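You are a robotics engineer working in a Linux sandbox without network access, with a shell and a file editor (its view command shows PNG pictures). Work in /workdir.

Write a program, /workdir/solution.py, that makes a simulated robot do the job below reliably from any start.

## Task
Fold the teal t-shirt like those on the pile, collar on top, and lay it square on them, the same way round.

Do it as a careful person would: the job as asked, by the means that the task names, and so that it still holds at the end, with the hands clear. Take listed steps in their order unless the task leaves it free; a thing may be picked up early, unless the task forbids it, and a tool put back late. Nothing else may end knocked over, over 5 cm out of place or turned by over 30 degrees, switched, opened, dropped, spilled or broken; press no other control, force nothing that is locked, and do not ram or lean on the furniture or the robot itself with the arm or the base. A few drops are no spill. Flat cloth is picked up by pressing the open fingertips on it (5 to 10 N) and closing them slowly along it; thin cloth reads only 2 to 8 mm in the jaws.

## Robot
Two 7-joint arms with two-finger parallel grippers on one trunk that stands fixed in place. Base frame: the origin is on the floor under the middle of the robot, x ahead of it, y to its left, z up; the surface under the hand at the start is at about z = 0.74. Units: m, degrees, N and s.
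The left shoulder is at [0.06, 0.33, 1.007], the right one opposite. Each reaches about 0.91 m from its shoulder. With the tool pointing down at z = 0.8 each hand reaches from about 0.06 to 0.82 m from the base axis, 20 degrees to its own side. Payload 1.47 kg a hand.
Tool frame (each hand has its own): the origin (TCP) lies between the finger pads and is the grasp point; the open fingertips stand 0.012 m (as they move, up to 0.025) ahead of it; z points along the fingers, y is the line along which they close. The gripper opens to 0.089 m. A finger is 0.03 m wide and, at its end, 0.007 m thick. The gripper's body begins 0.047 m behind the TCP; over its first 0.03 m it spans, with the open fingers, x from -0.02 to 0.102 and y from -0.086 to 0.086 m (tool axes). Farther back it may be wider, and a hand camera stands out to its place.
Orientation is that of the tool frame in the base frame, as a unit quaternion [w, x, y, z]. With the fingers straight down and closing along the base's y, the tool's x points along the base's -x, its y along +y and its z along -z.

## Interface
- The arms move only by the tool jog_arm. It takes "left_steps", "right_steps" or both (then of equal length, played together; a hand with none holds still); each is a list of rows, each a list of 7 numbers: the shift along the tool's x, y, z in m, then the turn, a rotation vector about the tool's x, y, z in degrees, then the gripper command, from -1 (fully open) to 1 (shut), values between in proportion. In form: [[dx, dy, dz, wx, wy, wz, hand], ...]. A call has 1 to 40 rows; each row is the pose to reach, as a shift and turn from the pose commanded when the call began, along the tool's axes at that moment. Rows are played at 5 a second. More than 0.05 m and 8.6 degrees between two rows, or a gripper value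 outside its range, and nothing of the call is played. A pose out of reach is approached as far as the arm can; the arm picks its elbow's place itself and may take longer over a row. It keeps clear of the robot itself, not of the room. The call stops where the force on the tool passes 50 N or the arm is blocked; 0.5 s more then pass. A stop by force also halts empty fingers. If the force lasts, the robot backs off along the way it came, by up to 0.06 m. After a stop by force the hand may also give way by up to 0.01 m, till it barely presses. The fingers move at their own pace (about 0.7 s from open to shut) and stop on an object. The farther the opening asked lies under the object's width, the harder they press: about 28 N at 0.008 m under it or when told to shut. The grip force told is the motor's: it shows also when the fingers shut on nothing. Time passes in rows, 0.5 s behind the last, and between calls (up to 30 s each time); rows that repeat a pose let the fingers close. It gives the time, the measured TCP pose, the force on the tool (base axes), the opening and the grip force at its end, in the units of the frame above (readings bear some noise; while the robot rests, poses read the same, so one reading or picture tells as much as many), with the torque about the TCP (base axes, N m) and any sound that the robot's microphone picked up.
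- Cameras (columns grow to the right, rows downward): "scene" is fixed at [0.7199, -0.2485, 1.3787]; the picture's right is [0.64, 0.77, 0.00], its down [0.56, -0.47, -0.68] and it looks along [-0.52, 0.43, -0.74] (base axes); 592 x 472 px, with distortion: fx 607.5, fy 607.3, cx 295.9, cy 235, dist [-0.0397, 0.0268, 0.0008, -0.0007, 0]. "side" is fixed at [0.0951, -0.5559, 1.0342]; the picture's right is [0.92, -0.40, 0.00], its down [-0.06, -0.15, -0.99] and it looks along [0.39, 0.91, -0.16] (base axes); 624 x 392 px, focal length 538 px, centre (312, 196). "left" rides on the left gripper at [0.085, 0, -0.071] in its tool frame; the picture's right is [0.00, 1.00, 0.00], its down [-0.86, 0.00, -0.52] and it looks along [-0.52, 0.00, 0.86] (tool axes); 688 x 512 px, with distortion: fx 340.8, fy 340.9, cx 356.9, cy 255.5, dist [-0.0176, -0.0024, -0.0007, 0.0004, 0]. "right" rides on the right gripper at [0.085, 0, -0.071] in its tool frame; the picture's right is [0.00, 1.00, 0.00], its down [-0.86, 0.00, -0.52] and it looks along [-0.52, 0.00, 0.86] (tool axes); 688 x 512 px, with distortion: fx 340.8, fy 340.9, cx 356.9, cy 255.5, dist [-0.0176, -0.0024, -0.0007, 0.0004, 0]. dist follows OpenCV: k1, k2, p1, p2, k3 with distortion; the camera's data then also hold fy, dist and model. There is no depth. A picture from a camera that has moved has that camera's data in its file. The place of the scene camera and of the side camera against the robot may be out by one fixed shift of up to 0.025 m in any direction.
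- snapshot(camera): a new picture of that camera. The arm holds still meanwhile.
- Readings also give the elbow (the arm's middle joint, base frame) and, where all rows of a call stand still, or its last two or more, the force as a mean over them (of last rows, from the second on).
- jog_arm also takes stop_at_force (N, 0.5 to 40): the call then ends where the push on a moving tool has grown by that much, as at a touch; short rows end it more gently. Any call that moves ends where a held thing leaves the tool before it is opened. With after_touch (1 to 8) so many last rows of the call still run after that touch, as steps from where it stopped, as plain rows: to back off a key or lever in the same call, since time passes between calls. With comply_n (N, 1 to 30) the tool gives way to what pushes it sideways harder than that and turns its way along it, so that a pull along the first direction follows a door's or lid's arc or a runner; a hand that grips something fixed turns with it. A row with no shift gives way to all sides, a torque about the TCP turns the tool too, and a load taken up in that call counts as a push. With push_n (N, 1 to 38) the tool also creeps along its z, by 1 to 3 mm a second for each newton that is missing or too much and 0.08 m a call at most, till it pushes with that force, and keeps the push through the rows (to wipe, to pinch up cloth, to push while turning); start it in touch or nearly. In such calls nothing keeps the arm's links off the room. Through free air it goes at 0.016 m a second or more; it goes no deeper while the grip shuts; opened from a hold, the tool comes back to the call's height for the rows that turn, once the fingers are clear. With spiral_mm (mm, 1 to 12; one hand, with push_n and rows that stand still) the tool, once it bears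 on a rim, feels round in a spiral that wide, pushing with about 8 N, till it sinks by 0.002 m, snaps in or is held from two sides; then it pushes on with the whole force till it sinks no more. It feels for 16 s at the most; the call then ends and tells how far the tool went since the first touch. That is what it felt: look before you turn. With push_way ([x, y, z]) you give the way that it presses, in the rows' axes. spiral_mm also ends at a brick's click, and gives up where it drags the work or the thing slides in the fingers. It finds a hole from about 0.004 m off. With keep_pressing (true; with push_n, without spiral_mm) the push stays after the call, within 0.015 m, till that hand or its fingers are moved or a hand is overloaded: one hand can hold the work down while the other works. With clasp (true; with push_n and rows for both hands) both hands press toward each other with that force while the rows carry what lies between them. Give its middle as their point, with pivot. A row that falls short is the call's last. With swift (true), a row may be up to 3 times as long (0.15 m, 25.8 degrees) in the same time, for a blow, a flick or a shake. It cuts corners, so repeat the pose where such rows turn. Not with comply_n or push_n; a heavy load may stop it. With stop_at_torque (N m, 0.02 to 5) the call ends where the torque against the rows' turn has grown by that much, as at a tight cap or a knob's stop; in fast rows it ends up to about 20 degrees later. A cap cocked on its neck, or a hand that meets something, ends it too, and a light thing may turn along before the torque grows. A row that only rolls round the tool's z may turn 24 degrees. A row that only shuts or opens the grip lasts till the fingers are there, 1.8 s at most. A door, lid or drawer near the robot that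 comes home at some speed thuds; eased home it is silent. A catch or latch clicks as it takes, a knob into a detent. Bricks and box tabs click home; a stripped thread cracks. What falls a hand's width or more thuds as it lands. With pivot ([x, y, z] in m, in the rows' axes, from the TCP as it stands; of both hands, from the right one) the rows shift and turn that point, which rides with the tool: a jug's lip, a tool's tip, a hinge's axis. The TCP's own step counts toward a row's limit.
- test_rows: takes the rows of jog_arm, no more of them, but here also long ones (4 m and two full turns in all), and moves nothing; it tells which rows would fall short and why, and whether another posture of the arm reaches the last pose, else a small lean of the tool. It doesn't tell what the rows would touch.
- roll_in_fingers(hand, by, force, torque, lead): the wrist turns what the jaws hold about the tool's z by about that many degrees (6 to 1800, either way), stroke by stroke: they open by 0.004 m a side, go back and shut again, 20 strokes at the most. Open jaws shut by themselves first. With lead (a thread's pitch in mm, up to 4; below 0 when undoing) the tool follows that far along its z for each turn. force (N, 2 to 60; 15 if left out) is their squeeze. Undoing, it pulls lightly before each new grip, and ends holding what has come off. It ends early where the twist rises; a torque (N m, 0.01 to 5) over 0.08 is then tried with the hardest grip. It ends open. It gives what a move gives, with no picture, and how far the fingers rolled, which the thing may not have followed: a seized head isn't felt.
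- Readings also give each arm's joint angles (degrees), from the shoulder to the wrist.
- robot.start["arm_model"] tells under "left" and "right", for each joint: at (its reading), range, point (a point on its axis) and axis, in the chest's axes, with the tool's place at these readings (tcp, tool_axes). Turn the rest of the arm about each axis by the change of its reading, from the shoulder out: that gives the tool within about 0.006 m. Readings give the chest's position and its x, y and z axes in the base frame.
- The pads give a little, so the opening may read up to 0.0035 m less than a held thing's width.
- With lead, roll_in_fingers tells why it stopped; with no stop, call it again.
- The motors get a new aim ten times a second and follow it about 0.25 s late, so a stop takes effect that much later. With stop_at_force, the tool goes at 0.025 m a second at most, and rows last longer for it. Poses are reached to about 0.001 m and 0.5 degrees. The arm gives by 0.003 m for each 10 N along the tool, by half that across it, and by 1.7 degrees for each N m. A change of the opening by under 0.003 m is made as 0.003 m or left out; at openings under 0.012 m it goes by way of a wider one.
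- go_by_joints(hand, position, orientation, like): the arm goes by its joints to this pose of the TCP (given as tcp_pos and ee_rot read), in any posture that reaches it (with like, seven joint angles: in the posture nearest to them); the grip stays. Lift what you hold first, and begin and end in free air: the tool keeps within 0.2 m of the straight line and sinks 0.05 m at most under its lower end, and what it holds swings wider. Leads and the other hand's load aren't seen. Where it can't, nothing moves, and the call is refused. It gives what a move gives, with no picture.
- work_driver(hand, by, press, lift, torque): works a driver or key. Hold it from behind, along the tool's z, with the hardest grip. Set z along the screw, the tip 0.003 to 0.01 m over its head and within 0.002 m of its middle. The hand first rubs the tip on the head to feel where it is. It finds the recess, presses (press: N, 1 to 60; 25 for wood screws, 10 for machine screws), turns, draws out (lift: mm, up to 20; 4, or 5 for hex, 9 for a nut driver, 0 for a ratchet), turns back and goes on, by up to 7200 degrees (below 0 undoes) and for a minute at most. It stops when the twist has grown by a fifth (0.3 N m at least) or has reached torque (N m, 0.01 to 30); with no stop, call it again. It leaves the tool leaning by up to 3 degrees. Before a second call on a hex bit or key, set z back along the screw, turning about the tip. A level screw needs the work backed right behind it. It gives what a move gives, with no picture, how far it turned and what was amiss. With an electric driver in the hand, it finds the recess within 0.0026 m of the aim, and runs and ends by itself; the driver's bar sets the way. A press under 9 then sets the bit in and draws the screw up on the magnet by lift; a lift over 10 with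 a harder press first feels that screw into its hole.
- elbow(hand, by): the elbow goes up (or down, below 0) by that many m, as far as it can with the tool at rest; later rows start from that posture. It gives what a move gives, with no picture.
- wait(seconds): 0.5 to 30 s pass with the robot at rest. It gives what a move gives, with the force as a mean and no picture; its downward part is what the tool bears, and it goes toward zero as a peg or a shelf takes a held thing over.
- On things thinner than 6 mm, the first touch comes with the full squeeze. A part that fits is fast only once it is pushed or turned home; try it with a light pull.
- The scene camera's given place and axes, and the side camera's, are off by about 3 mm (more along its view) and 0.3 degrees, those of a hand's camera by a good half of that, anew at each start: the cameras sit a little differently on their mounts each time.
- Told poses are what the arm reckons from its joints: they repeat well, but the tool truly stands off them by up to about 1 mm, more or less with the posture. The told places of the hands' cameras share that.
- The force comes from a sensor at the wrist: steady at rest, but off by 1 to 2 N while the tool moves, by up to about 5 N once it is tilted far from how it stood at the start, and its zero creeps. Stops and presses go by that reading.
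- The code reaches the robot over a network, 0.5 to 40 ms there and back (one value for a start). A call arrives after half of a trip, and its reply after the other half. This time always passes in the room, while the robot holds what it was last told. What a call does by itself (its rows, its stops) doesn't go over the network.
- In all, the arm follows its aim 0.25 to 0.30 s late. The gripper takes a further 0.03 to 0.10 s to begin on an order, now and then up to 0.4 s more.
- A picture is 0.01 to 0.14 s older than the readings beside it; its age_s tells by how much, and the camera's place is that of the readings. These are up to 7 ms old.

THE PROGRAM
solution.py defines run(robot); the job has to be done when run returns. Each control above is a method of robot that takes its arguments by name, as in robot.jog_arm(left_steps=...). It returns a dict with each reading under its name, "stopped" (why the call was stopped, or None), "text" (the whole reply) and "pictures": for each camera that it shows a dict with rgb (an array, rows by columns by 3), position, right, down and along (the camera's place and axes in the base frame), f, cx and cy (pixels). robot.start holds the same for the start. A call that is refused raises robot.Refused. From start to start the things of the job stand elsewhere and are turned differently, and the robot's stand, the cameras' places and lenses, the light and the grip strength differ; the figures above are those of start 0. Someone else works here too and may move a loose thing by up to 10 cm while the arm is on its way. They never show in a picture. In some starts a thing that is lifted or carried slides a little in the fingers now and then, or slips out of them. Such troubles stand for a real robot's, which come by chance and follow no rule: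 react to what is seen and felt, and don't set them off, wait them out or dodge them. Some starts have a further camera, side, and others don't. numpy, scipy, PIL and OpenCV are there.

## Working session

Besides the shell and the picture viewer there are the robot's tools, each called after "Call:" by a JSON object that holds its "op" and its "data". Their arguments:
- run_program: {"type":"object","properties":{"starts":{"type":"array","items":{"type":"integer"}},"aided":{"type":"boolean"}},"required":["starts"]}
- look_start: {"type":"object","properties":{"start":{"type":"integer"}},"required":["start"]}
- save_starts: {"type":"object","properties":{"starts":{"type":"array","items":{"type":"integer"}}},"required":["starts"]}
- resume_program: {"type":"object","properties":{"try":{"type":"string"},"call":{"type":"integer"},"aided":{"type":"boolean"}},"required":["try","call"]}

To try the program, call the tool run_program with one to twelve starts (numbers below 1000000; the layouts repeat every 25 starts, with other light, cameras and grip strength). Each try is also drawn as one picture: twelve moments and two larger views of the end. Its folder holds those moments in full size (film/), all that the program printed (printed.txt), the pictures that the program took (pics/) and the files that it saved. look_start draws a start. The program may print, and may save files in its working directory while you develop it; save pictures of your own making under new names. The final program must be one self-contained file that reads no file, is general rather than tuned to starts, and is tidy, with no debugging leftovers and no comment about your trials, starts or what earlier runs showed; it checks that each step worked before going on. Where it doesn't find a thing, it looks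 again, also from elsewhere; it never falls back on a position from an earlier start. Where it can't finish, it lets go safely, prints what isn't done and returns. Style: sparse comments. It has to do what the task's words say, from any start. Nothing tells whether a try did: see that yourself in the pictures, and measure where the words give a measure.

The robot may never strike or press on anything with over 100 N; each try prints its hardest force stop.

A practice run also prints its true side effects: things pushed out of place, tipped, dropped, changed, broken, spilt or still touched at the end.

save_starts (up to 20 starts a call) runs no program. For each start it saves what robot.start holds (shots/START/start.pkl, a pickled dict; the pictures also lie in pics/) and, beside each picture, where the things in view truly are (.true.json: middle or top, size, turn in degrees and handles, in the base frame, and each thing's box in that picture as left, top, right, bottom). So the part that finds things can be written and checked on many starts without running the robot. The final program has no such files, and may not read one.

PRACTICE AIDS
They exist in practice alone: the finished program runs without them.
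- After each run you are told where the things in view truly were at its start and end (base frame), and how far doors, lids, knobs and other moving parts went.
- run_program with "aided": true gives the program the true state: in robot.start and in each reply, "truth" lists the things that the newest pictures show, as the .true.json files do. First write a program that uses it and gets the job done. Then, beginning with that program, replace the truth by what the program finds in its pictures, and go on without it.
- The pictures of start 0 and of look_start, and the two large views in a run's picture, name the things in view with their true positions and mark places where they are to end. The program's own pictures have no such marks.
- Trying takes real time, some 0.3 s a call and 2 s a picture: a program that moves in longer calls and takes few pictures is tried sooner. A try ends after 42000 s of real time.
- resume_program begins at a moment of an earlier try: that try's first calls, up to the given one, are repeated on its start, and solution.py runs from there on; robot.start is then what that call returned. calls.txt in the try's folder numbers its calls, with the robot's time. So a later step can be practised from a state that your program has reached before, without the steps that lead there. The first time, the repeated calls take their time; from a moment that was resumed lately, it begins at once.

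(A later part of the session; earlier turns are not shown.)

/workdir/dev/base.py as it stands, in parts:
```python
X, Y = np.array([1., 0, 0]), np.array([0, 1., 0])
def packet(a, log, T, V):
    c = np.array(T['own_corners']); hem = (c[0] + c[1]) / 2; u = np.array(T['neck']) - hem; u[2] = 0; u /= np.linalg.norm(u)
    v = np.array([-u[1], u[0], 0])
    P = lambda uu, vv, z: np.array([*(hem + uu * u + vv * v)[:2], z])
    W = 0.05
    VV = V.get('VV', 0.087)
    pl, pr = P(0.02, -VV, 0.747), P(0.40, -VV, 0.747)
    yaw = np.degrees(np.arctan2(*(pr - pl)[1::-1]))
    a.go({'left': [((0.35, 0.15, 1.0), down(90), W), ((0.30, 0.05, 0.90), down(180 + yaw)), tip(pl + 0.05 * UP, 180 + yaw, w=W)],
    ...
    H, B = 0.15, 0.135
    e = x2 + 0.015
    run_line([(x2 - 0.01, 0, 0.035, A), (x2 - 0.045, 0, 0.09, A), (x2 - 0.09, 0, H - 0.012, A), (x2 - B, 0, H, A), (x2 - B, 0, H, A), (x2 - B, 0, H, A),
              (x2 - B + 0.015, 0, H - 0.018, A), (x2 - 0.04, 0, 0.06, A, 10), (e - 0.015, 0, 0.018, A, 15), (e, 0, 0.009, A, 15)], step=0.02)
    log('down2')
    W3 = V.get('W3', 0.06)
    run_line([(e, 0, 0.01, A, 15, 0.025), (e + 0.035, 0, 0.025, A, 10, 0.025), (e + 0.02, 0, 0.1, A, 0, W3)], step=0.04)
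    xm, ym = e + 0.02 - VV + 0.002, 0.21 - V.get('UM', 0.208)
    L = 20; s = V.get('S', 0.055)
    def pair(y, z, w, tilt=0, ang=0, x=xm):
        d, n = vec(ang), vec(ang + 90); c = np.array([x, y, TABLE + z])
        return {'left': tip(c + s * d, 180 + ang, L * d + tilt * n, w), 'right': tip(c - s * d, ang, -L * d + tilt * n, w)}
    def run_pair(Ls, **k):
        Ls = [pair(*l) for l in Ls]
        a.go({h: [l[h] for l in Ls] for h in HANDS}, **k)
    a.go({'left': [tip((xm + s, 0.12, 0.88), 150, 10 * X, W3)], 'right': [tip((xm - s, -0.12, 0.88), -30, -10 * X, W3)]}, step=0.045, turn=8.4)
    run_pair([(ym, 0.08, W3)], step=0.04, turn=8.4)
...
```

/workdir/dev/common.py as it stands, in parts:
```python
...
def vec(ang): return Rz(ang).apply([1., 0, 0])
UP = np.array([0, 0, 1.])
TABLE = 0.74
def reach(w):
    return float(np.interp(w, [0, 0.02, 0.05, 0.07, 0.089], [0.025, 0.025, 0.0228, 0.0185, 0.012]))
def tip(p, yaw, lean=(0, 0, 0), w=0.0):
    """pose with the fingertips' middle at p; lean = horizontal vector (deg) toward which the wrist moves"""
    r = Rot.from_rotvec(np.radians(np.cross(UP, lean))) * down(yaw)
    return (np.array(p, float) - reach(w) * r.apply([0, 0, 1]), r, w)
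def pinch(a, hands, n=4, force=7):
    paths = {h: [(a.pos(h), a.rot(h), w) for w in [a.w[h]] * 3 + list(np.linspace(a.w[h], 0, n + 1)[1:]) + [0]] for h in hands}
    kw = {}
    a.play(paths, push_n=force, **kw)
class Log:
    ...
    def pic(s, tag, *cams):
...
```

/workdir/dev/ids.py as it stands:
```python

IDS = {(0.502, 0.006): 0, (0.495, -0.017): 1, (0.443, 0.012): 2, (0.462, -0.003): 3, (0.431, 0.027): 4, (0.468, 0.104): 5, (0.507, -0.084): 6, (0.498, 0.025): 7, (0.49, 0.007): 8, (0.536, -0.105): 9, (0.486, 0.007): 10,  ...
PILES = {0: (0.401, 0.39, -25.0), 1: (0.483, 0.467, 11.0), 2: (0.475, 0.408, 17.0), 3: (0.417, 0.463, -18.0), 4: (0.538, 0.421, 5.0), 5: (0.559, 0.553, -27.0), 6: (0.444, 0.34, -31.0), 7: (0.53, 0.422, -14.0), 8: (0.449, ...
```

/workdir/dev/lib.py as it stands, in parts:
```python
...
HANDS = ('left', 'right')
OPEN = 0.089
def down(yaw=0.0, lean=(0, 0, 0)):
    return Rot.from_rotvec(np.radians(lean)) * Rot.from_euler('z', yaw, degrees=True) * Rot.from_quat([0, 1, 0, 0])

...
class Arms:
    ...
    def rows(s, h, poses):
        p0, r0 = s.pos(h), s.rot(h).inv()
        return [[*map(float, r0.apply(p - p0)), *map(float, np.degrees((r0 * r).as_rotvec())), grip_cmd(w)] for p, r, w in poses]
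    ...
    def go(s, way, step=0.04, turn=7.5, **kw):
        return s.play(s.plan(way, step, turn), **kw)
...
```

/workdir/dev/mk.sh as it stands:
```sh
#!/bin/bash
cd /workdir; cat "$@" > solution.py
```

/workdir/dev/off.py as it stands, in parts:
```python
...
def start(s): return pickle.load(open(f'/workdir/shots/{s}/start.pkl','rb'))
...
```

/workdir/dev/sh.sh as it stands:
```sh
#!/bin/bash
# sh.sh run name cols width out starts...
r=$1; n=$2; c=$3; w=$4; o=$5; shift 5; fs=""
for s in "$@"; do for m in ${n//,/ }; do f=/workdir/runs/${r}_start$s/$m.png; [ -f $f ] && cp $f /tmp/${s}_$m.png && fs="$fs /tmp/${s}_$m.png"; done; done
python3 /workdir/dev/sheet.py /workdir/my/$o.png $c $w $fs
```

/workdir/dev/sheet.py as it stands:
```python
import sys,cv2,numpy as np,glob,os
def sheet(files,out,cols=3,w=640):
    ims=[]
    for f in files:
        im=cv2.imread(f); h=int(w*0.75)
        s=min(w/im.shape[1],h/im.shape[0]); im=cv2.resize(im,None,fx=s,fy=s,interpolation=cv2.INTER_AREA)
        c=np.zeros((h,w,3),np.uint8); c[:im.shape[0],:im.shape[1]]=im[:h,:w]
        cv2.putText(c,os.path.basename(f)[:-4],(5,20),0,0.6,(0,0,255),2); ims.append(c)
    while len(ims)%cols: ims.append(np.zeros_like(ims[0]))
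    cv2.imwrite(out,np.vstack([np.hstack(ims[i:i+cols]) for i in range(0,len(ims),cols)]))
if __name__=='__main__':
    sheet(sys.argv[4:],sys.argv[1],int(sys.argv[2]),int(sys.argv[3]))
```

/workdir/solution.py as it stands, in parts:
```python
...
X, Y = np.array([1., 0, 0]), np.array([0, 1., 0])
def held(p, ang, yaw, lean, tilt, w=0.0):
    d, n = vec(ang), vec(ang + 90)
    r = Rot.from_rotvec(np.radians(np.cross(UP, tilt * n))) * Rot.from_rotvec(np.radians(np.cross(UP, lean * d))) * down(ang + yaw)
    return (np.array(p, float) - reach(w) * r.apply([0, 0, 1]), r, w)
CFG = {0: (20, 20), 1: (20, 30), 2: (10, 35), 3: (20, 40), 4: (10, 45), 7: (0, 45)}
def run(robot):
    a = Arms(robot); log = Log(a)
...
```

Call:
{"op": "run_program", "data": {"starts": [0,1,2,3,4,7], "aided": true}}

```text
start 0: the program ran to its end; ended at 12 s after 78 calls; force stops 0; side effects: none; picture: runs/009_start0/film.png
truly, at the start (base frame, m): teal t-shirt middle [0.502, 0.006, 0.742], its own corners (two of the hem, then the upper outer ends) [[0.274, 0.177, 0.742], [0.267, -0.156, 0.742], [0.611, -0.249, 0.743], [0.622, 0.255, 0.743]], the middle of its top edge [0.705, 0.001, 0.742], 100% lying open; folded teal t-shirt middle [0.401, 0.39, 0.771], turned -115.0 degrees; folded teal t-shirt middle [0.4, 0.399, 0.75], turned -117.0 degrees; steriliser tin middle [0.413, -0.405, 0.765], turned -90.0 degrees
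truly, at the end (base frame, m): teal t-shirt middle [0.502, 0.006, 0.742], its own corners (two of the hem, then the upper outer ends) [[0.274, 0.177, 0.742], [0.267, -0.156, 0.742], [0.611, -0.249, 0.743], [0.622, 0.255, 0.743]], the middle of its top edge [0.705, 0.001, 0.742], 100% lying open; folded teal t-shirt middle [0.401, 0.39, 0.771], turned -115.0 degrees; folded teal t-shirt middle [0.4, 0.399, 0.75], turned -117.0 degrees

start 1: the program ran to its end; ended at 12 s after 78 calls; force stops 0; side effects: none; picture: runs/009_start1/film.png
truly, at the start (base frame, m): teal t-shirt middle [0.495, -0.017, 0.742], its own corners (two of the hem, then the upper outer ends) [[0.257, 0.141, 0.742], [0.27, -0.192, 0.742], [0.619, -0.265, 0.742], [0.599, 0.239, 0.743]], the middle of its top edge [0.698, -0.009, 0.742], 100% lying open; steriliser tin middle [0.413, -0.405, 0.765], turned -90.0 degrees; folded teal t-shirt middle [0.483, 0.467, 0.771], turned -79.0 degrees; folded teal t-shirt middle [0.482, 0.477, 0.75], turned -81.0 degrees
truly, at the end (base frame, m): teal t-shirt middle [0.495, -0.017, 0.742], its own corners (two of the hem, then the upper outer ends) [[0.257, 0.141, 0.742], [0.27, -0.192, 0.742], [0.619, -0.265, 0.742], [0.599, 0.239, 0.743]], the middle of its top edge [0.698, -0.009, 0.742], 100% lying open; folded teal t-shirt middle [0.483, 0.467, 0.771], turned -79.0 degrees; folded teal t-shirt middle [0.482, 0.477, 0.75], turned -81.0 degrees

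start 2: the program ran to its end; ended at 12 s after 78 calls; force stops 0; side effects: none; picture: runs/009_start2/film.png
truly, at the start (base frame, m): teal t-shirt middle [0.443, 0.012, 0.742], its own corners (two of the hem, then the upper outer ends) [[0.207, 0.171, 0.742], [0.217, -0.162, 0.742], [0.565, -0.237, 0.743], [0.55, 0.268, 0.743]], the middle of its top edge [0.646, 0.018, 0.742], 100% lying open; steriliser tin middle [0.413, -0.405, 0.765], turned -90.0 degrees; folded teal t-shirt middle [0.475, 0.408, 0.771], turned -73.0 degrees; folded teal t-shirt middle [0.473, 0.415, 0.75], turned -75.0 degrees
truly, at the end (base frame, m): teal t-shirt middle [0.443, 0.012, 0.742], its own corners (two of the hem, then the upper outer ends) [[0.207, 0.171, 0.742], [0.217, -0.162, 0.742], [0.565, -0.237, 0.743], [0.55, 0.268, 0.743]], the middle of its top edge [0.646, 0.018, 0.742], 100% lying open; folded teal t-shirt middle [0.475, 0.408, 0.771], turned -73.0 degrees; folded teal t-shirt middle [0.473, 0.415, 0.75], turned -75.0 degrees

start 3: the program ran to its end; ended at 11 s after 78 calls; force stops 0; side effects: none; picture: runs/009_start3/film.png
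truly, at the start (base frame, m): teal t-shirt middle [0.462, -0.003, 0.742], its own corners (two of the hem, then the upper outer ends) [[0.225, 0.155, 0.742], [0.237, -0.178, 0.742], [0.586, -0.251, 0.743], [0.565, 0.252, 0.743]], the middle of its top edge [0.665, 0.005, 0.742], 100% lying open; steriliser tin middle [0.413, -0.405, 0.765], turned -90.0 degrees; folded teal t-shirt middle [0.417, 0.463, 0.771], turned -108.0 degrees; folded teal t-shirt middle [0.415, 0.468, 0.75], turned -111.0 degrees
truly, at the end (base frame, m): teal t-shirt middle [0.462, -0.003, 0.742], its own corners (two of the hem, then the upper outer ends) [[0.225, 0.155, 0.742], [0.237, -0.178, 0.742], [0.586, -0.251, 0.743], [0.565, 0.252, 0.743]], the middle of its top edge [0.665, 0.005, 0.742], 100% lying open; folded teal t-shirt middle [0.417, 0.463, 0.771], turned -108.0 degrees; folded teal t-shirt middle [0.415, 0.468, 0.75], turned -111.0 degrees

start 4: the program ran to its end; ended at 12 s after 78 calls; force stops 0; side effects: none; picture: runs/009_start4/film.png
truly, at the start (base frame, m): teal t-shirt middle [0.431, 0.027, 0.742], its own corners (two of the hem, then the upper outer ends) [[0.199, 0.193, 0.742], [0.2, -0.14, 0.742], [0.547, -0.225, 0.743], [0.545, 0.279, 0.743]], the middle of its top edge [0.634, 0.027, 0.742], 100% lying open; steriliser tin middle [0.413, -0.405, 0.765], turned -90.0 degrees; folded teal t-shirt middle [0.538, 0.421, 0.771], turned -85.0 degrees; folded teal t-shirt middle [0.539, 0.427, 0.75], turned -88.0 degrees
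truly, at the end (base frame, m): teal t-shirt middle [0.431, 0.027, 0.742], its own corners (two of the hem, then the upper outer ends) [[0.199, 0.193, 0.742], [0.2, -0.14, 0.742], [0.547, -0.225, 0.743], [0.545, 0.279, 0.743]], the middle of its top edge [0.634, 0.027, 0.742], 100% lying open; folded teal t-shirt middle [0.538, 0.421, 0.771], turned -85.0 degrees; folded teal t-shirt middle [0.539, 0.427, 0.75], turned -88.0 degrees

start 7: the program ran to its end; ended at 11 s after 78 calls; force stops 0; side effects: none; picture: runs/009_start7/film.png
truly, at the start (base frame, m): teal t-shirt middle [0.498, 0.025, 0.742], its own corners (two of the hem, then the upper outer ends) [[0.28, 0.209, 0.742], [0.254, -0.123, 0.742], [0.593, -0.235, 0.743], [0.632, 0.268, 0.743]], the middle of its top edge [0.7, 0.01, 0.742], 100% lying open; steriliser tin middle [0.413, -0.405, 0.765], turned -90.0 degrees; folded teal t-shirt middle [0.53, 0.422, 0.771], turned -104.0 degrees; folded teal t-shirt middle [0.528, 0.424, 0.75], turned -106.0 degrees
truly, at the end (base frame, m): teal t-shirt middle [0.498, 0.025, 0.742], its own corners (two of the hem, then the upper outer ends) [[0.28, 0.209, 0.742], [0.254, -0.123, 0.742], [0.593, -0.235, 0.743], [0.632, 0.268, 0.743]], the middle of its top edge [0.7, 0.01, 0.742], 100% lying open; folded teal t-shirt middle [0.53, 0.422, 0.771], turned -104.0 degrees; folded teal t-shirt middle [0.528, 0.424, 0.75], turned -106.0 degrees
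```

```bash
cd /workdir; for s in 0 1 2 3 4 7; do echo == $s; cat runs/009_start$s/printed.txt | cut -c1-250; grep -E "^(pinch|mid)" runs/009_start$s/log.txt | cut -c1-260; done; sed -n 3,10p runs/009_start1/log.txt | cut -c1-700
```

```text
== 0
pinch t=6.8 [5] | l [ 5.585e-01 -6.000e-04  7.935e-01] F[ 0.  -0.1  0.2] o0.0000 g23 [ 38  52 -14  67  20  80  21] | r [4.200e-01 7.000e-04 7.928e-01] F[-0.3  0.3  0.3] o0.0000 g21 [ 40  15   4 134 -43  22  82]
mid t=10.4 [9] | l [0.5492 0.1822 1.0327] F[-0.2  0.3 -0.5] o0.0000 g22 [ 32   5 -26 104  26  73  57] | r [0.4825 0.0621 1.0332] F[0.2 0.1 0.1] o0.0000 g21 [ 37   3   7 110  -6  45 -15]
== 1
pinch t=7.4 [5] | l [ 5.583e-01 -7.000e-04  7.928e-01] F[ 0.5 -0.1 -0.4] o0.0000 g21 [ 37  52 -12  67  19  80  22] | r [0.4158 0.0008 0.7913] F[-0.4  0.4 -0.3] o0.0000 g21 [-64 -36 120 140  32   7  34]
mid t=11.0 [9] | l [0.5491 0.1806 1.0334] F[0. 0. 0.] o0.0000 g20 [ 28   4 -22 104  25  73  57] | r [0.4812 0.0589 1.0315] F[-0.3  0.6 -0.4] o0.0000 g21 [-20  -4  62 121   7  30 -25]
== 2
pinch t=6.9 [5] | l [ 0.5549 -0.0009  0.7954] F[-0.1 -0.1  0.1] o0.0000 g21 [ 42  42 -13  85  16  63  23] | r [4.156e-01 1.000e-04 7.905e-01] F[-1.7 -0.1 -0.9] o0.0000 g23 [ 64  16 -18 136 -78  21 120]
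mid t=10.4 [9] | l [0.5485 0.179  1.0336] F[-0.1  0.2  0.1] o0.0000 g21 [ 34   1 -22 107  14  66  66] | r [0.4803 0.0568 1.0306] F[-1.  -0.5 -0.9] o0.0000 g23 [ 81  -5 -38 126  -2  21 -20]
== 3
pinch t=6.9 [5] | l [ 5.576e-01 -1.000e-04  7.939e-01] F[1.2 1.1 0.8] o0.0000 g23 [ 38  52 -13  68  20  80  21] | r [0.4137 0.0009 0.7889] F[0.  0.4 0.3] o0.0000 g23 [ 61  16 -12 136 -88  26 131]
mid t=10.5 [9] | l [0.5516 0.1818 1.0316] F[-0.7 -0.4 -0.2] o0.0000 g23 [ 32   5 -26 103  26  73  56] | r [0.4789 0.054  1.0288] F[-0.1  0.2 -0.1] o0.0000 g23 [ 89  -7 -46 131  -1  13 -22]
== 4
pinch t=7.1 [5] | l [ 5.546e-01 -1.000e-04  7.950e-01] F[ 0.1 -0.3  0.5] o0.0000 g23 [ 44  43 -16  84  17  64  22] | r [4.124e-01 5.000e-04 7.875e-01] F[-0.7  0.5  0.3] o0.0000 g23 [ 62  16 -10 137 -96  32 141]
mid t=10.7 [9] | l [0.5463 0.1781 1.0337] F[ 0.4 -0.1  0. ] o0.0000 g23 [ 37   1 -25 108  14  66  66] | r [0.4785 0.0562 1.0274] F[-0.2  0.2  0.4] o0.0000 g23 [102 -10 -60 134  -5   6 -21]
== 7
pinch t=7.4 [5] | l [ 5.497e-01 -6.000e-04  7.962e-01] F[ 0.2 -0.4  0.1] o0.0000 g23 [ 47  36 -15  97  12  48  26] | r [0.4127 0.001  0.7879] F[0.2 0.4 0.3] o0.0000 g23 [ 60  16  -9 137 -96  32 140]
mid t=10.8 [9] | l [0.5454 0.1748 1.0337] F[ 0.   0.  -0.3] o0.0000 g23 [ 40  -2 -23 111   1  61  76] | r [0.4775 0.053  1.0277] F[ 0.5  0.3 -0.4] o0.0000 g23 [101 -11 -59 135  -9   5 -17]
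mid t=11.0 [9] | l [0.5491 0.1806 1.0334] F[0. 0. 0.] o0.0000 g20 [ 28   4 -22 104  25  73  57] | r [0.4812 0.0589 1.0315] F[-0.3  0.6 -0.4] o0.0000 g21 [-20  -4  62 121   7  30 -25]
35 0 every row is in reach
right hand would fall short: row 1, 2, 3 (row 1: the arm is stretched; short by 0.056 m and 7.0 degrees; another posture of the arm reaches the last pose)
35 1 right hand would fall short: row 1, 2, 3 (row 1: the arm is stretched; short by 0.056 m and 7.0 degrees; another posture of the arm reaches the last pose)
35 2 right hand would fall short: row 1 (row 1: the arm is stretched; short by 0.01 m and 2.0 degrees; another posture of the arm reaches the last pose)
35 3 every row is in reach
35 4 right hand would fall short: row 1, 2, 3 (row 1: the arm is stretched; short by 0.037 m and 5.0 degrees; another posture of the arm reaches the last pose)
35 5 left hand would fall short: row 1 (row 1: the arm is stretched; short by 0.009 m and 0.0 degrees; another posture of the arm reaches the last pose) | right hand would fall short: row 1, 2, 3, 4 (row 1: the arm is stretched; short by 0.134 m and 9.0 degrees; no clear posture reaches the last pose from here)
```

```bash
cd /workdir; cat > /tmp/b.py <<'E'
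import re,sys
for s in (0,1,2,3,4,7):
    L=open(f'/workdir/runs/009_start{s}/log.txt').read().split('\n')
    for TR in (35,50,65):
        out=[]
        for l in L:
            m=re.match(r'%d (\d+) (.*)'%TR,l)
            if m and 'every row' not in l:
                out.append(m[1]+':'+'/'.join('%s%s%s%d'%(h[0],r.replace(', ',''),{'the arm is str':'s','the arm would ':'M'}.get(w[:14],'?'+w[:14]),float(d)*1000) for h,r,w,d in re.findall(r'(\w+) hand would fall short: row ([\d, ]+) \(row \d+: ([^;]*); short by ([\d.]+)',m[2])))
        print(s,TR,len(out),' '.join(out))
E
python3 /tmp/b.py; dev/sh.sh 009 p_side,p_scene 4 440 s 0 1 3 4
```

```text
0 35 19 1:r123s92 2:r12s34 3:r123s28 4:r123s72 5:r1234s183 7:r123s47 8:r123s45 10:r1234s36 11:r1234s92 13:r12s25 15:r123s59 16:r12s23 17:r1234s79 18:r1234s127 19:r12s36 20:r123s86 21:r123s48 23:r12s20 24:r123s99
0 50 12 1:r123s47 3:r1s12 4:r12s29 5:r1234s175 7:r12s19 10:r1234s21 11:r1234s71 15:r12s17 17:r1234s53 18:r1234s105 20:r123s37 24:r123s50
0 65 8 1:r12s17 5:r1234s167 10:r134s10 11:r1234s53 17:r1234s33 18:r1234s86 20:r12s7 24:r12s18
1 35 13 1:r123s56 2:r1s10 4:r123s37 5:l1s9/r1234s134 8:r1s6 11:r123s38 15:r12s22 17:r123s31 18:r1234s75 19:r1s10 20:r123s63 21:r12s19 24:r123s71
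1 50 7 1:r12s22 5:l1s9/r1234s126 11:r12s18 17:r1s7 18:r1234s57 20:r12s26 24:r12s32
1 65 3 5:l1s9/r1234s120 18:r1234s42 24:r12s11
2 35 10 1:r123s44 4:r12s27 5:r1234s111 11:r12s16 15:r1s11 17:r1s12 18:r1234s56 20:r123s57 21:r1s11 24:r123s63
2 50 5 1:r12s13 5:r1234s104 18:r1234s37 20:r12s22 24:r12s29
2 65 3 5:r1234s98 18:r123s24 24:r12s8
3 35 7 1:r123s35 4:r12s20 5:l1s9/r1234s92 18:r123s40 20:r123s53 21:r1s6 24:r123s59
3 50 5 1:r12s9 5:l1s9/r1234s86 18:r123s24 20:r12s22 24:r12s28
3 65 4 5:l1s9/r1234s81 18:r12s13 20:r1s5 24:r12s11
4 35 7 1:r12s29 4:r12s11 5:r1234s75 11:l4M11 18:r123s25 20:r123s50 24:r123s54
4 50 5 1:r1s6 5:r1234s69 18:r12s12 20:r12s22 24:r12s26
4 65 3 5:r1234s65 20:r12s4 24:r12s9
7 35 7 1:r12s29 4:r12s11 5:r1234s76 11:l4M11 18:r123s25 20:r123s50 24:r123s54
7 50 5 1:r1s6 5:r1234s69 18:r12s12 20:r12s22 24:r12s26
7 65 4 5:r1234s66 18:r1s5 20:r12s5 24:r12s10
```

View /workdir/my/s.png

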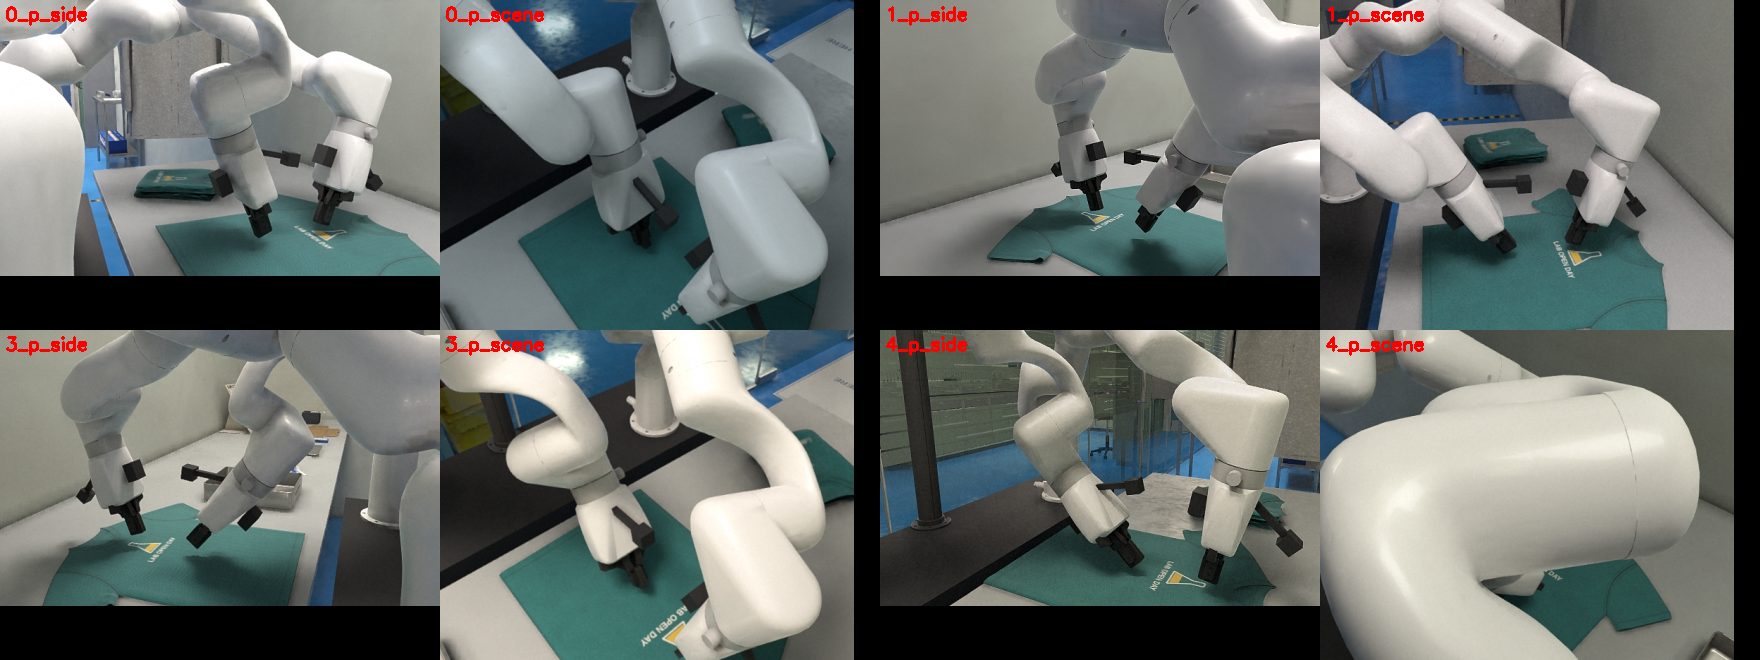

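```bash
cd /workdir; python3 - <<'E'
s=open('dev/base.py').read()
s=s[:s.index("    L = 20; s = V.get('S'")].replace('def packet','def strip')+"    return xm, ym, W3\n"
s+='''
def held(p, ang, yaw, lean, tilt, w=0.0):
    d, n = vec(ang), vec(ang + 90)
    r = Rot.from_rotvec(np.radians(np.cross(UP, tilt * n))) * Rot.from_rotvec(np.radians(np.cross(UP, lean * d))) * down(ang + yaw)
    return (np.array(p, float) - reach(w) * r.apply([0, 0, 1]), r, w)
'''
open('dev/base2.py','w').write(s)
E
cat > dev/e7.py <<'E'

import re
VAR = {0: dict(LR=35), 1: dict(LR=42), 2: dict(LR=35), 3: dict(LR=42), 4: dict(LR=35, SR=0.065), 7: dict(LR=35, VV=0.09), 8: dict(LR=42, VV=0.09), 16: dict(LR=38, W3=0.05),
       18: dict(LR=45, SR=0.065), 20: dict(LR=42, SR=0.065), 21: dict(LR=38, W3=0.07), 24: dict(LR=42, SR=0.065, VV=0.09)}
def run(robot):
    a = Arms(robot); log = Log(a)
    T = [t for t in robot.start['truth'] if t['name'] == 'teal t-shirt'][0]
    k = IDS[tuple(T['centre'][:2])]; V = VAR[k]
    xm, ym, W3 = strip(a, log, T, V)
    LL, LR, SL, SR = 12, V['LR'], 0.055, V.get('SR', 0.058)
    def pair(c, ang, tl=0, tr=0, w=0):
        c = np.array(c, float); d = vec(ang)
        return {'left': held(c + SL * d, ang, 180, LL, tl, w), 'right': held(c - SR * d, ang, -180, -LR, tr, w)}
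    def way(Ls):
        Ls = [pair(*l) for l in Ls]
        return {h: [l[h] for l in Ls] for h in HANDS}
    a.go({'left': [tip((xm + 0.06, 0.13, 0.88), 150, 10 * X, W3)], 'right': [tip((xm - 0.03, -0.1, 0.88), -150, -10 * X + 15 * Y, W3)]}, step=0.045, turn=8.4)
    log('turn')
    a.go(way([((xm, ym, 0.83), 0, 0, 15, W3), ((xm, ym, 0.80), 0, 0, 0, W3)]), step=0.04, turn=8.4)
    w = way([((xm, ym, TABLE + 0.019), 0, 0, 0, W3)])
    p, r, ww = w['right'][0]; w['right'][0] = (p + 0.005 * UP - 0.006 * X, r, ww)
    a.go(w, step=0.02)
    log('low3')
    log.pic('c', 'side', 'left')
    pinch(a, HANDS)
    log('pinched3')
    log.pic('d', 'side', 'left')
    a.go(way([((xm, ym, 0.86), 0, 5, 5), ((xm, ym + 0.02, 0.97), 0, 10, 10)]), step=0.025)
    log('hang2')
    log.pic('e', 'side')
    px, py, pa = PILES[k]
    u = vec(pa); v = vec(pa + 90); pc = np.array([px, py, 0.782]); A = 90 + pa
    a.go(way([((0.52, 0.10, 0.99), 12, 10, 10), ((0.56, 0.18, 1.0), 40, 12, 15), ((0.57, 0.22, 1.0), min(A, 75), 15, 20)]), step=0.03, turn=6)
    log('mid')
    def lay(TR, sh):
        return [(pc + (0.10 - sh) * u - sh * v + 0.215 * UP, A, 20, TR), (pc + (0.10 - sh) * u - sh * v + 0.175 * UP, A, 20, TR), (pc + 0.0 * u - sh / 2 * v + 0.10 * UP, A, 20, (TR + 15) / 2),
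                (pc - 0.065 * u + 0.04 * UP, A, 15, 15 + (TR - 15) / 5), (pc - 0.085 * u + 0.02 * UP, A, 12, 15)]
    for TR, sh in ((25, 0), (40, 0), (55, 0), (65, 0), (65, 0.007), (70, 0.014), (70, 0.021)):
        w = way(lay(TR, sh - 0.004))
        t = robot.test_rows(**{h + '_steps': a.rows(h, w[h]) for h in HANDS})['text']
        if 'every row' in t: break
    print('TR', TR, sh, t[:100] if 'every' not in t else '')
    Ls = lay(TR, sh)
    a.go(way(Ls[:1]), step=0.025, turn=6)
    log('over')
    log.pic('h', 'side', 'right')
    a.go(way(Ls[1:3]), step=0.02, turn=6)
    log('half')
    log.pic('i', 'side')
    a.go(way(Ls[3:]), step=0.02, turn=6)
    log('laid')
    log.pic('j', 'side')
    e = Ls[-1][0]
    a.go(way([(e + 0.002 * UP, A, 12, 15, 0.03), (e - 0.035 * u + 0.012 * UP, A, 8, 12, 0.035), (e - 0.03 * u + 0.08 * UP, A, 5, 12, 0.04)]), step=0.03)
    log('off')
    r = down(270 + pa)
    a.go({'right': [tip((0.42, 0.1, 0.95), -90, -10 * Y), tip((0.40, -0.2, 0.95), -90)], 'left': [(pc + 0.2 * UP - 0.05 * u + 0.06 * v, r, OPEN), (pc + 0.2 * UP + r.apply([0.03, 0, 0]), r, OPEN)]}, step=0.045, turn=8.4)
    log.pic('k', 'side', 'left')
    log('end')
E
dev/mk.sh dev/lib.py dev/common.py dev/ids.py dev/base2.py dev/e7.py; python3 -c "import ast;ast.parse(open('/workdir/solution.py').read())"
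```

```text
(no output)
```

Call:
{"op": "run_program", "data": {"starts": [0,1,2,3,4,7,8,16,18,20,21,24], "aided": true}}

```text
start 0: the program ran to its end; ended at 82 s after 33 calls; force stops 0; side effects: none; picture: runs/010_start0/film.png
truly, at the start (base frame, m): teal t-shirt middle [0.502, 0.006, 0.742], its own corners (two of the hem, then the upper outer ends) [[0.274, 0.177, 0.742], [0.267, -0.156, 0.742], [0.611, -0.249, 0.743], [0.622, 0.255, 0.743]], the middle of its top edge [0.705, 0.001, 0.742], 100% lying open; folded teal t-shirt middle [0.401, 0.39, 0.771], turned -115.0 degrees; folded teal t-shirt middle [0.4, 0.399, 0.75], turned -117.0 degrees; steriliser tin middle [0.413, -0.405, 0.765], turned -90.0 degrees
truly, at the end (base frame, m): teal t-shirt middle [0.401, 0.384, 0.794], its own corners (two of the hem, then the upper outer ends) [[0.486, 0.386, 0.792], [0.441, 0.29, 0.788], [0.486, 0.355, 0.783], [0.437, 0.333, 0.796]], the middle of its top edge [0.513, 0.347, 0.779], 31% lying open; folded teal t-shirt middle [0.401, 0.39, 0.771], turned -115.0 degrees; folded teal t-shirt middle [0.4, 0.399, 0.75], turned -117.0 degrees; steriliser tin middle [0.413, -0.405, 0.765], turned -90.0 degrees
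TR 25 0

start 1: the program ran to its end; ended at 86 s after 37 calls; force stops 0; side effects: none; picture: runs/010_start1/film.png
truly, at the start (base frame, m): teal t-shirt middle [0.495, -0.017, 0.742], its own corners (two of the hem, then the upper outer ends) [[0.257, 0.141, 0.742], [0.27, -0.192, 0.742], [0.619, -0.265, 0.742], [0.599, 0.239, 0.743]], the middle of its top edge [0.698, -0.009, 0.742], 100% lying open; steriliser tin middle [0.413, -0.405, 0.765], turned -90.0 degrees; folded teal t-shirt middle [0.483, 0.467, 0.771], turned -79.0 degrees; folded teal t-shirt middle [0.482, 0.477, 0.75], turned -81.0 degrees
truly, at the end (base frame, m): teal t-shirt middle [0.481, 0.459, 0.795], its own corners (two of the hem, then the upper outer ends) [[0.546, 0.539, 0.795], [0.588, 0.379, 0.777], [0.55, 0.464, 0.799], [0.521, 0.442, 0.809]], the middle of its top edge [0.583, 0.498, 0.783], 30% lying open; folded teal t-shirt middle [0.48, 0.467, 0.771], turned -79.0 degrees; folded teal t-shirt middle [0.48, 0.476, 0.75], turned -82.0 degrees; steriliser tin middle [0.413, -0.405, 0.765], turned -90.0 degrees
TR 65 0.007

start 2: the program ran to its end; ended at 83 s after 34 calls; force stops 0; side effects: none; picture: runs/010_start2/film.png
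truly, at the start (base frame, m): teal t-shirt middle [0.443, 0.012, 0.742], its own corners (two of the hem, then the upper outer ends) [[0.207, 0.171, 0.742], [0.217, -0.162, 0.742], [0.565, -0.237, 0.743], [0.55, 0.268, 0.743]], the middle of its top edge [0.646, 0.018, 0.742], 100% lying open; steriliser tin middle [0.413, -0.405, 0.765], turned -90.0 degrees; folded teal t-shirt middle [0.475, 0.408, 0.771], turned -73.0 degrees; folded teal t-shirt middle [0.473, 0.415, 0.75], turned -75.0 degrees
truly, at the end (base frame, m): teal t-shirt middle [0.475, 0.407, 0.794], its own corners (two of the hem, then the upper outer ends) [[0.531, 0.498, 0.794], [0.591, 0.344, 0.788], [0.533, 0.442, 0.795], [0.537, 0.386, 0.794]], the middle of its top edge [0.573, 0.455, 0.783], 29% lying open; folded teal t-shirt middle [0.475, 0.408, 0.771], turned -73.0 degrees; folded teal t-shirt middle [0.473, 0.415, 0.75], turned -75.0 degrees; steriliser tin middle [0.413, -0.405, 0.765], turned -90.0 degrees
TR 40 0

start 3: the program ran to its end; ended at 84 s after 33 calls; force stops 0; side effects: none; picture: runs/010_start3/film.png
truly, at the start (base frame, m): teal t-shirt middle [0.462, -0.003, 0.742], its own corners (two of the hem, then the upper outer ends) [[0.225, 0.155, 0.742], [0.237, -0.178, 0.742], [0.586, -0.251, 0.743], [0.565, 0.252, 0.743]], the middle of its top edge [0.665, 0.005, 0.742], 100% lying open; steriliser tin middle [0.413, -0.405, 0.765], turned -90.0 degrees; folded teal t-shirt middle [0.417, 0.463, 0.771], turned -108.0 degrees; folded teal t-shirt middle [0.415, 0.468, 0.75], turned -111.0 degrees
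truly, at the end (base frame, m): teal t-shirt middle [0.414, 0.46, 0.795], its own corners (two of the hem, then the upper outer ends) [[0.516, 0.475, 0.787], [0.473, 0.365, 0.792], [0.489, 0.441, 0.795], [0.443, 0.403, 0.809]], the middle of its top edge [0.523, 0.448, 0.783], 29% lying open; folded teal t-shirt middle [0.417, 0.463, 0.771], turned -108.0 degrees; folded teal t-shirt middle [0.415, 0.468, 0.75], turned -111.0 degrees; steriliser tin middle [0.413, -0.405, 0.765], turned -90.0 degrees
TR 25 0

start 4: the program ran to its end; ended at 72 s after 39 calls; force stops 0; side effects: none; picture: runs/010_start4/film.png
truly, at the start (base frame, m): teal t-shirt middle [0.431, 0.027, 0.742], its own corners (two of the hem, then the upper outer ends) [[0.199, 0.193, 0.742], [0.2, -0.14, 0.742], [0.547, -0.225, 0.743], [0.545, 0.279, 0.743]], the middle of its top edge [0.634, 0.027, 0.742], 100% lying open; steriliser tin middle [0.413, -0.405, 0.765], turned -90.0 degrees; folded teal t-shirt middle [0.538, 0.421, 0.771], turned -85.0 degrees; folded teal t-shirt middle [0.539, 0.427, 0.75], turned -88.0 degrees
truly, at the end (base frame, m): teal t-shirt middle [0.551, 0.371, 0.795], its own corners (two of the hem, then the upper outer ends) [[0.598, 0.392, 0.783], [0.535, 0.304, 0.741], [0.604, 0.281, 0.742], [0.571, 0.348, 0.797]], the middle of its top edge [0.628, 0.361, 0.783], 23% lying open; folded teal t-shirt middle [0.538, 0.421, 0.771], turned -85.0 degrees; folded teal t-shirt middle [0.539, 0.427, 0.75], turned -88.0 degrees; steriliser tin middle [0.413, -0.405, 0.765], turned -90.0 degrees
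TR 70 0.021 right hand would fall short: row 1, 2, 3, 4, 5 (row 1: joint 1 at its end (1 is at the shoulder); sh
66.0 right hand out of reach, approached as far as the arm can: row 5 (row 5: joint 1 at its end (1 is at the shoulder); short by 0.015 m and 4.0 degrees)
66.8 right hand out of reach, approached as far as the arm can: row 1 (row 1: joint 1 at its end (1 is at the shoulder); short by 0.018 m and 5.0 degrees)
67.7 right hand out of reach, approached as far as the arm can: row 1 (row 1: joint 1 at its end (1 is at the shoulder); short by 0.018 m and 2.0 degrees)
68.6 right hand out of reach, approached as far as the arm can: row 1 (row 1: joint 1 at its end (1 is at the shoulder); short by 0.025 m and 3.0 degrees) stopped in row 2 (right hand): the held thing left the tool; the commanded pose

start 7: the program ran to its end; ended at 78 s after 34 calls; force stops 0; side effects: none; picture: runs/010_start7/film.png
truly, at the start (base frame, m): teal t-shirt middle [0.498, 0.025, 0.742], its own corners (two of the hem, then the upper outer ends) [[0.28, 0.209, 0.742], [0.254, -0.123, 0.742], [0.593, -0.235, 0.743], [0.632, 0.268, 0.743]], the middle of its top edge [0.7, 0.01, 0.742], 100% lying open; steriliser tin middle [0.413, -0.405, 0.765], turned -90.0 degrees; folded teal t-shirt middle [0.53, 0.422, 0.771], turned -104.0 degrees; folded teal t-shirt middle [0.528, 0.424, 0.75], turned -106.0 degrees
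truly, at the end (base frame, m): teal t-shirt middle [0.531, 0.415, 0.795], its own corners (two of the hem, then the upper outer ends) [[0.606, 0.437, 0.788], [0.583, 0.307, 0.776], [0.598, 0.371, 0.798], [0.591, 0.378, 0.802]], the middle of its top edge [0.642, 0.391, 0.781], 31% lying open; folded teal t-shirt middle [0.53, 0.422, 0.771], turned -104.0 degrees; folded teal t-shirt middle [0.528, 0.424, 0.75], turned -106.0 degrees; steriliser tin middle [0.413, -0.405, 0.765], turned -90.0 degrees
TR 40 0

start 8: the program ran to its end; ended at 74 s after 33 calls; force stops 0; side effects: none; picture: runs/010_start8/film.png
truly, at the start (base frame, m): teal t-shirt middle [0.49, 0.007, 0.742], its own corners (two of the hem, then the upper outer ends) [[0.29, 0.21, 0.742], [0.234, -0.119, 0.742], [0.56, -0.261, 0.743], [0.645, 0.236, 0.743]], the middle of its top edge [0.69, -0.027, 0.742], 100% lying open; folded teal t-shirt middle [0.449, 0.454, 0.771], turned -86.0 degrees; steriliser tin middle [0.413, -0.405, 0.765], turned -90.0 degrees; folded teal t-shirt middle [0.449, 0.46, 0.75], turned -88.0 degrees
truly, at the end (base frame, m): teal t-shirt middle [0.449, 0.448, 0.799], its own corners (two of the hem, then the upper outer ends) [[0.516, 0.483, 0.786], [0.518, 0.397, 0.788], [0.515, 0.451, 0.793], [0.499, 0.4, 0.815]], the middle of its top edge [0.561, 0.456, 0.783], 28% lying open; folded teal t-shirt middle [0.449, 0.454, 0.771], turned -86.0 degrees; folded teal t-shirt middle [0.449, 0.46, 0.75], turned -88.0 degrees; steriliser tin middle [0.413, -0.405, 0.765], turned -90.0 degrees
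TR 25 0

start 16: the program ran to its end; ended at 84 s after 33 calls; force stops 0; side effects: none; picture: runs/010_start16/film.png
truly, at the start (base frame, m): teal t-shirt middle [0.494, 0.012, 0.742], its own corners (two of the hem, then the upper outer ends) [[0.292, 0.213, 0.742], [0.239, -0.115, 0.742], [0.567, -0.256, 0.743], [0.648, 0.242, 0.743]], the middle of its top edge [0.694, -0.021, 0.742], 100% lying open; folded teal t-shirt middle [0.508, 0.411, 0.771], turned -98.0 degrees; folded teal t-shirt middle [0.506, 0.409, 0.75], turned -101.0 degrees; steriliser tin middle [0.413, -0.405, 0.765], turned -90.0 degrees
truly, at the end (base frame, m): teal t-shirt middle [0.512, 0.403, 0.794], its own corners (two of the hem, then the upper outer ends) [[0.6, 0.441, 0.789], [0.58, 0.294, 0.767], [0.587, 0.392, 0.783], [0.574, 0.367, 0.798]], the middle of its top edge [0.622, 0.407, 0.779], 31% lying open; folded teal t-shirt middle [0.505, 0.411, 0.771], turned -99.0 degrees; folded teal t-shirt middle [0.503, 0.409, 0.75], turned -102.0 degrees; steriliser tin middle [0.413, -0.405, 0.765], turned -90.0 degrees
TR 25 0

start 18: the program ran to its end; ended at 74 s after 36 calls; force stops 0; side effects: none; picture: runs/010_start18/film.png
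truly, at the start (base frame, m): teal t-shirt middle [0.456, 0.045, 0.742], its own corners (two of the hem, then the upper outer ends) [[0.223, 0.21, 0.742], [0.226, -0.123, 0.742], [0.573, -0.206, 0.743], [0.569, 0.298, 0.743]], the middle of its top edge [0.659, 0.046, 0.742], 100% lying open; folded teal t-shirt middle [0.471, 0.528, 0.771], turned -100.0 degrees; folded teal t-shirt middle [0.47, 0.527, 0.75], turned -103.0 degrees; steriliser tin middle [0.413, -0.355, 0.765], turned -90.0 degrees
truly, at the end (base frame, m): teal t-shirt middle [0.472, 0.516, 0.795], its own corners (two of the hem, then the upper outer ends) [[0.558, 0.536, 0.789], [0.542, 0.418, 0.789], [0.558, 0.469, 0.782], [0.522, 0.478, 0.798]], the middle of its top edge [0.587, 0.511, 0.782], 30% lying open; folded teal t-shirt middle [0.471, 0.528, 0.771], turned -100.0 degrees; folded teal t-shirt middle [0.47, 0.527, 0.75], turned -103.0 degrees; steriliser tin middle [0.413, -0.355, 0.765], turned -90.0 degrees
TR 65 0

start 20: the program ran to its end; ended at 80 s after 37 calls; force stops 0; side effects: none; picture: runs/010_start20/film.png
truly, at the start (base frame, m): teal t-shirt middle [0.468, -0.003, 0.742], its own corners (two of the hem, then the upper outer ends) [[0.244, 0.173, 0.742], [0.23, -0.16, 0.742], [0.572, -0.26, 0.743], [0.593, 0.244, 0.743]], the middle of its top edge [0.671, -0.012, 0.742], 100% lying open; folded teal t-shirt middle [0.556, 0.397, 0.771], turned -71.0 degrees; folded teal t-shirt middle [0.554, 0.403, 0.75], turned -73.0 degrees; steriliser tin middle [0.413, -0.405, 0.765], turned -90.0 degrees
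truly, at the end (base frame, m): teal t-shirt middle [0.565, 0.378, 0.792], its own corners (two of the hem, then the upper outer ends) [[0.62, 0.442, 0.789], [0.677, 0.338, 0.767], [0.675, 0.357, 0.777], [0.622, 0.385, 0.797]], the middle of its top edge [0.669, 0.422, 0.782], 31% lying open; folded teal t-shirt middle [0.556, 0.397, 0.771], turned -71.0 degrees; folded teal t-shirt middle [0.554, 0.403, 0.75], turned -73.0 degrees; steriliser tin middle [0.413, -0.405, 0.765], turned -90.0 degrees
TR 65 0.007

start 21: the program ran to its end; ended at 73 s after 39 calls; force stops 0; side effects: none; picture: runs/010_start21/film.png
truly, at the start (base frame, m): teal t-shirt middle [0.504, 0.041, 0.742], its own corners (two of the hem, then the upper outer ends) [[0.278, 0.215, 0.742], [0.267, -0.118, 0.742], [0.61, -0.215, 0.742], [0.627, 0.289, 0.743]], the middle of its top edge [0.707, 0.034, 0.742], 100% lying open; folded teal t-shirt middle [0.511, 0.407, 0.771], turned -79.0 degrees; folded teal t-shirt middle [0.511, 0.416, 0.75], turned -82.0 degrees; steriliser tin middle [0.413, -0.405, 0.765], turned -90.0 degrees
truly, at the end (base frame, m): teal t-shirt middle [0.556, 0.267, 0.775], its own corners (two of the hem, then the upper outer ends) [[0.575, 0.375, 0.787], [0.586, 0.227, 0.744], [0.583, 0.315, 0.776], [0.605, 0.306, 0.748]], the middle of its top edge [0.639, 0.322, 0.757], 23% lying open; folded teal t-shirt middle [0.511, 0.407, 0.771], turned -79.0 degrees; folded teal t-shirt middle [0.511, 0.416, 0.75], turned -82.0 degrees; steriliser tin middle [0.413, -0.405, 0.765], turned -90.0 degrees
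TR 70 0.021 right hand would fall short: row 1, 2, 3, 4, 5 (row 1: joint 1 at its end (1 is at the shoulder); sh
66.7 right hand out of reach, approached as far as the arm can: row 6 (row 6: joint 1 at its end (1 is at the shoulder); short by 0.007 m and 2.0 degrees)
67.5 right hand out of reach, approached as far as the arm can: row 1 (row 1: joint 1 at its end (1 is at the shoulder); short by 0.018 m and 5.0 degrees)
68.3 right hand out of reach, approached as far as the arm can: row 1 (row 1: joint 1 at its end (1 is at the shoulder); short by 0.016 m and 2.0 degrees)
69.6 right hand out of reach, approached as far as the arm can: row 1 (row 1: joint 1 at its end (1 is at the shoulder); short by 0.02 m and 3.0 degrees)

start 24: the program ran to its end; ended at 76 s after 37 calls; force stops 0; side effects: none; picture: runs/010_start24/film.png
truly, at the start (base frame, m): teal t-shirt middle [0.505, 0.031, 0.742], its own corners (two of the hem, then the upper outer ends) [[0.289, 0.217, 0.742], [0.26, -0.114, 0.742], [0.597, -0.23, 0.743], [0.641, 0.273, 0.743]], the middle of its top edge [0.707, 0.013, 0.742], 100% lying open; steriliser tin middle [0.463, -0.405, 0.765], turned -90.0 degrees; folded teal t-shirt middle [0.446, 0.473, 0.771], turned -65.0 degrees; folded teal t-shirt middle [0.443, 0.473, 0.75], turned -67.0 degrees
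truly, at the end (base frame, m): teal t-shirt middle [0.45, 0.462, 0.796], its own corners (two of the hem, then the upper outer ends) [[0.487, 0.533, 0.797], [0.56, 0.414, 0.756], [0.538, 0.479, 0.783], [0.501, 0.463, 0.804]], the middle of its top edge [0.539, 0.528, 0.783], 31% lying open; folded teal t-shirt middle [0.444, 0.472, 0.771], turned -65.0 degrees; folded teal t-shirt middle [0.441, 0.473, 0.75], turned -68.0 degrees; steriliser tin middle [0.463, -0.405, 0.765], turned -90.0 degrees
TR 65 0.007
```

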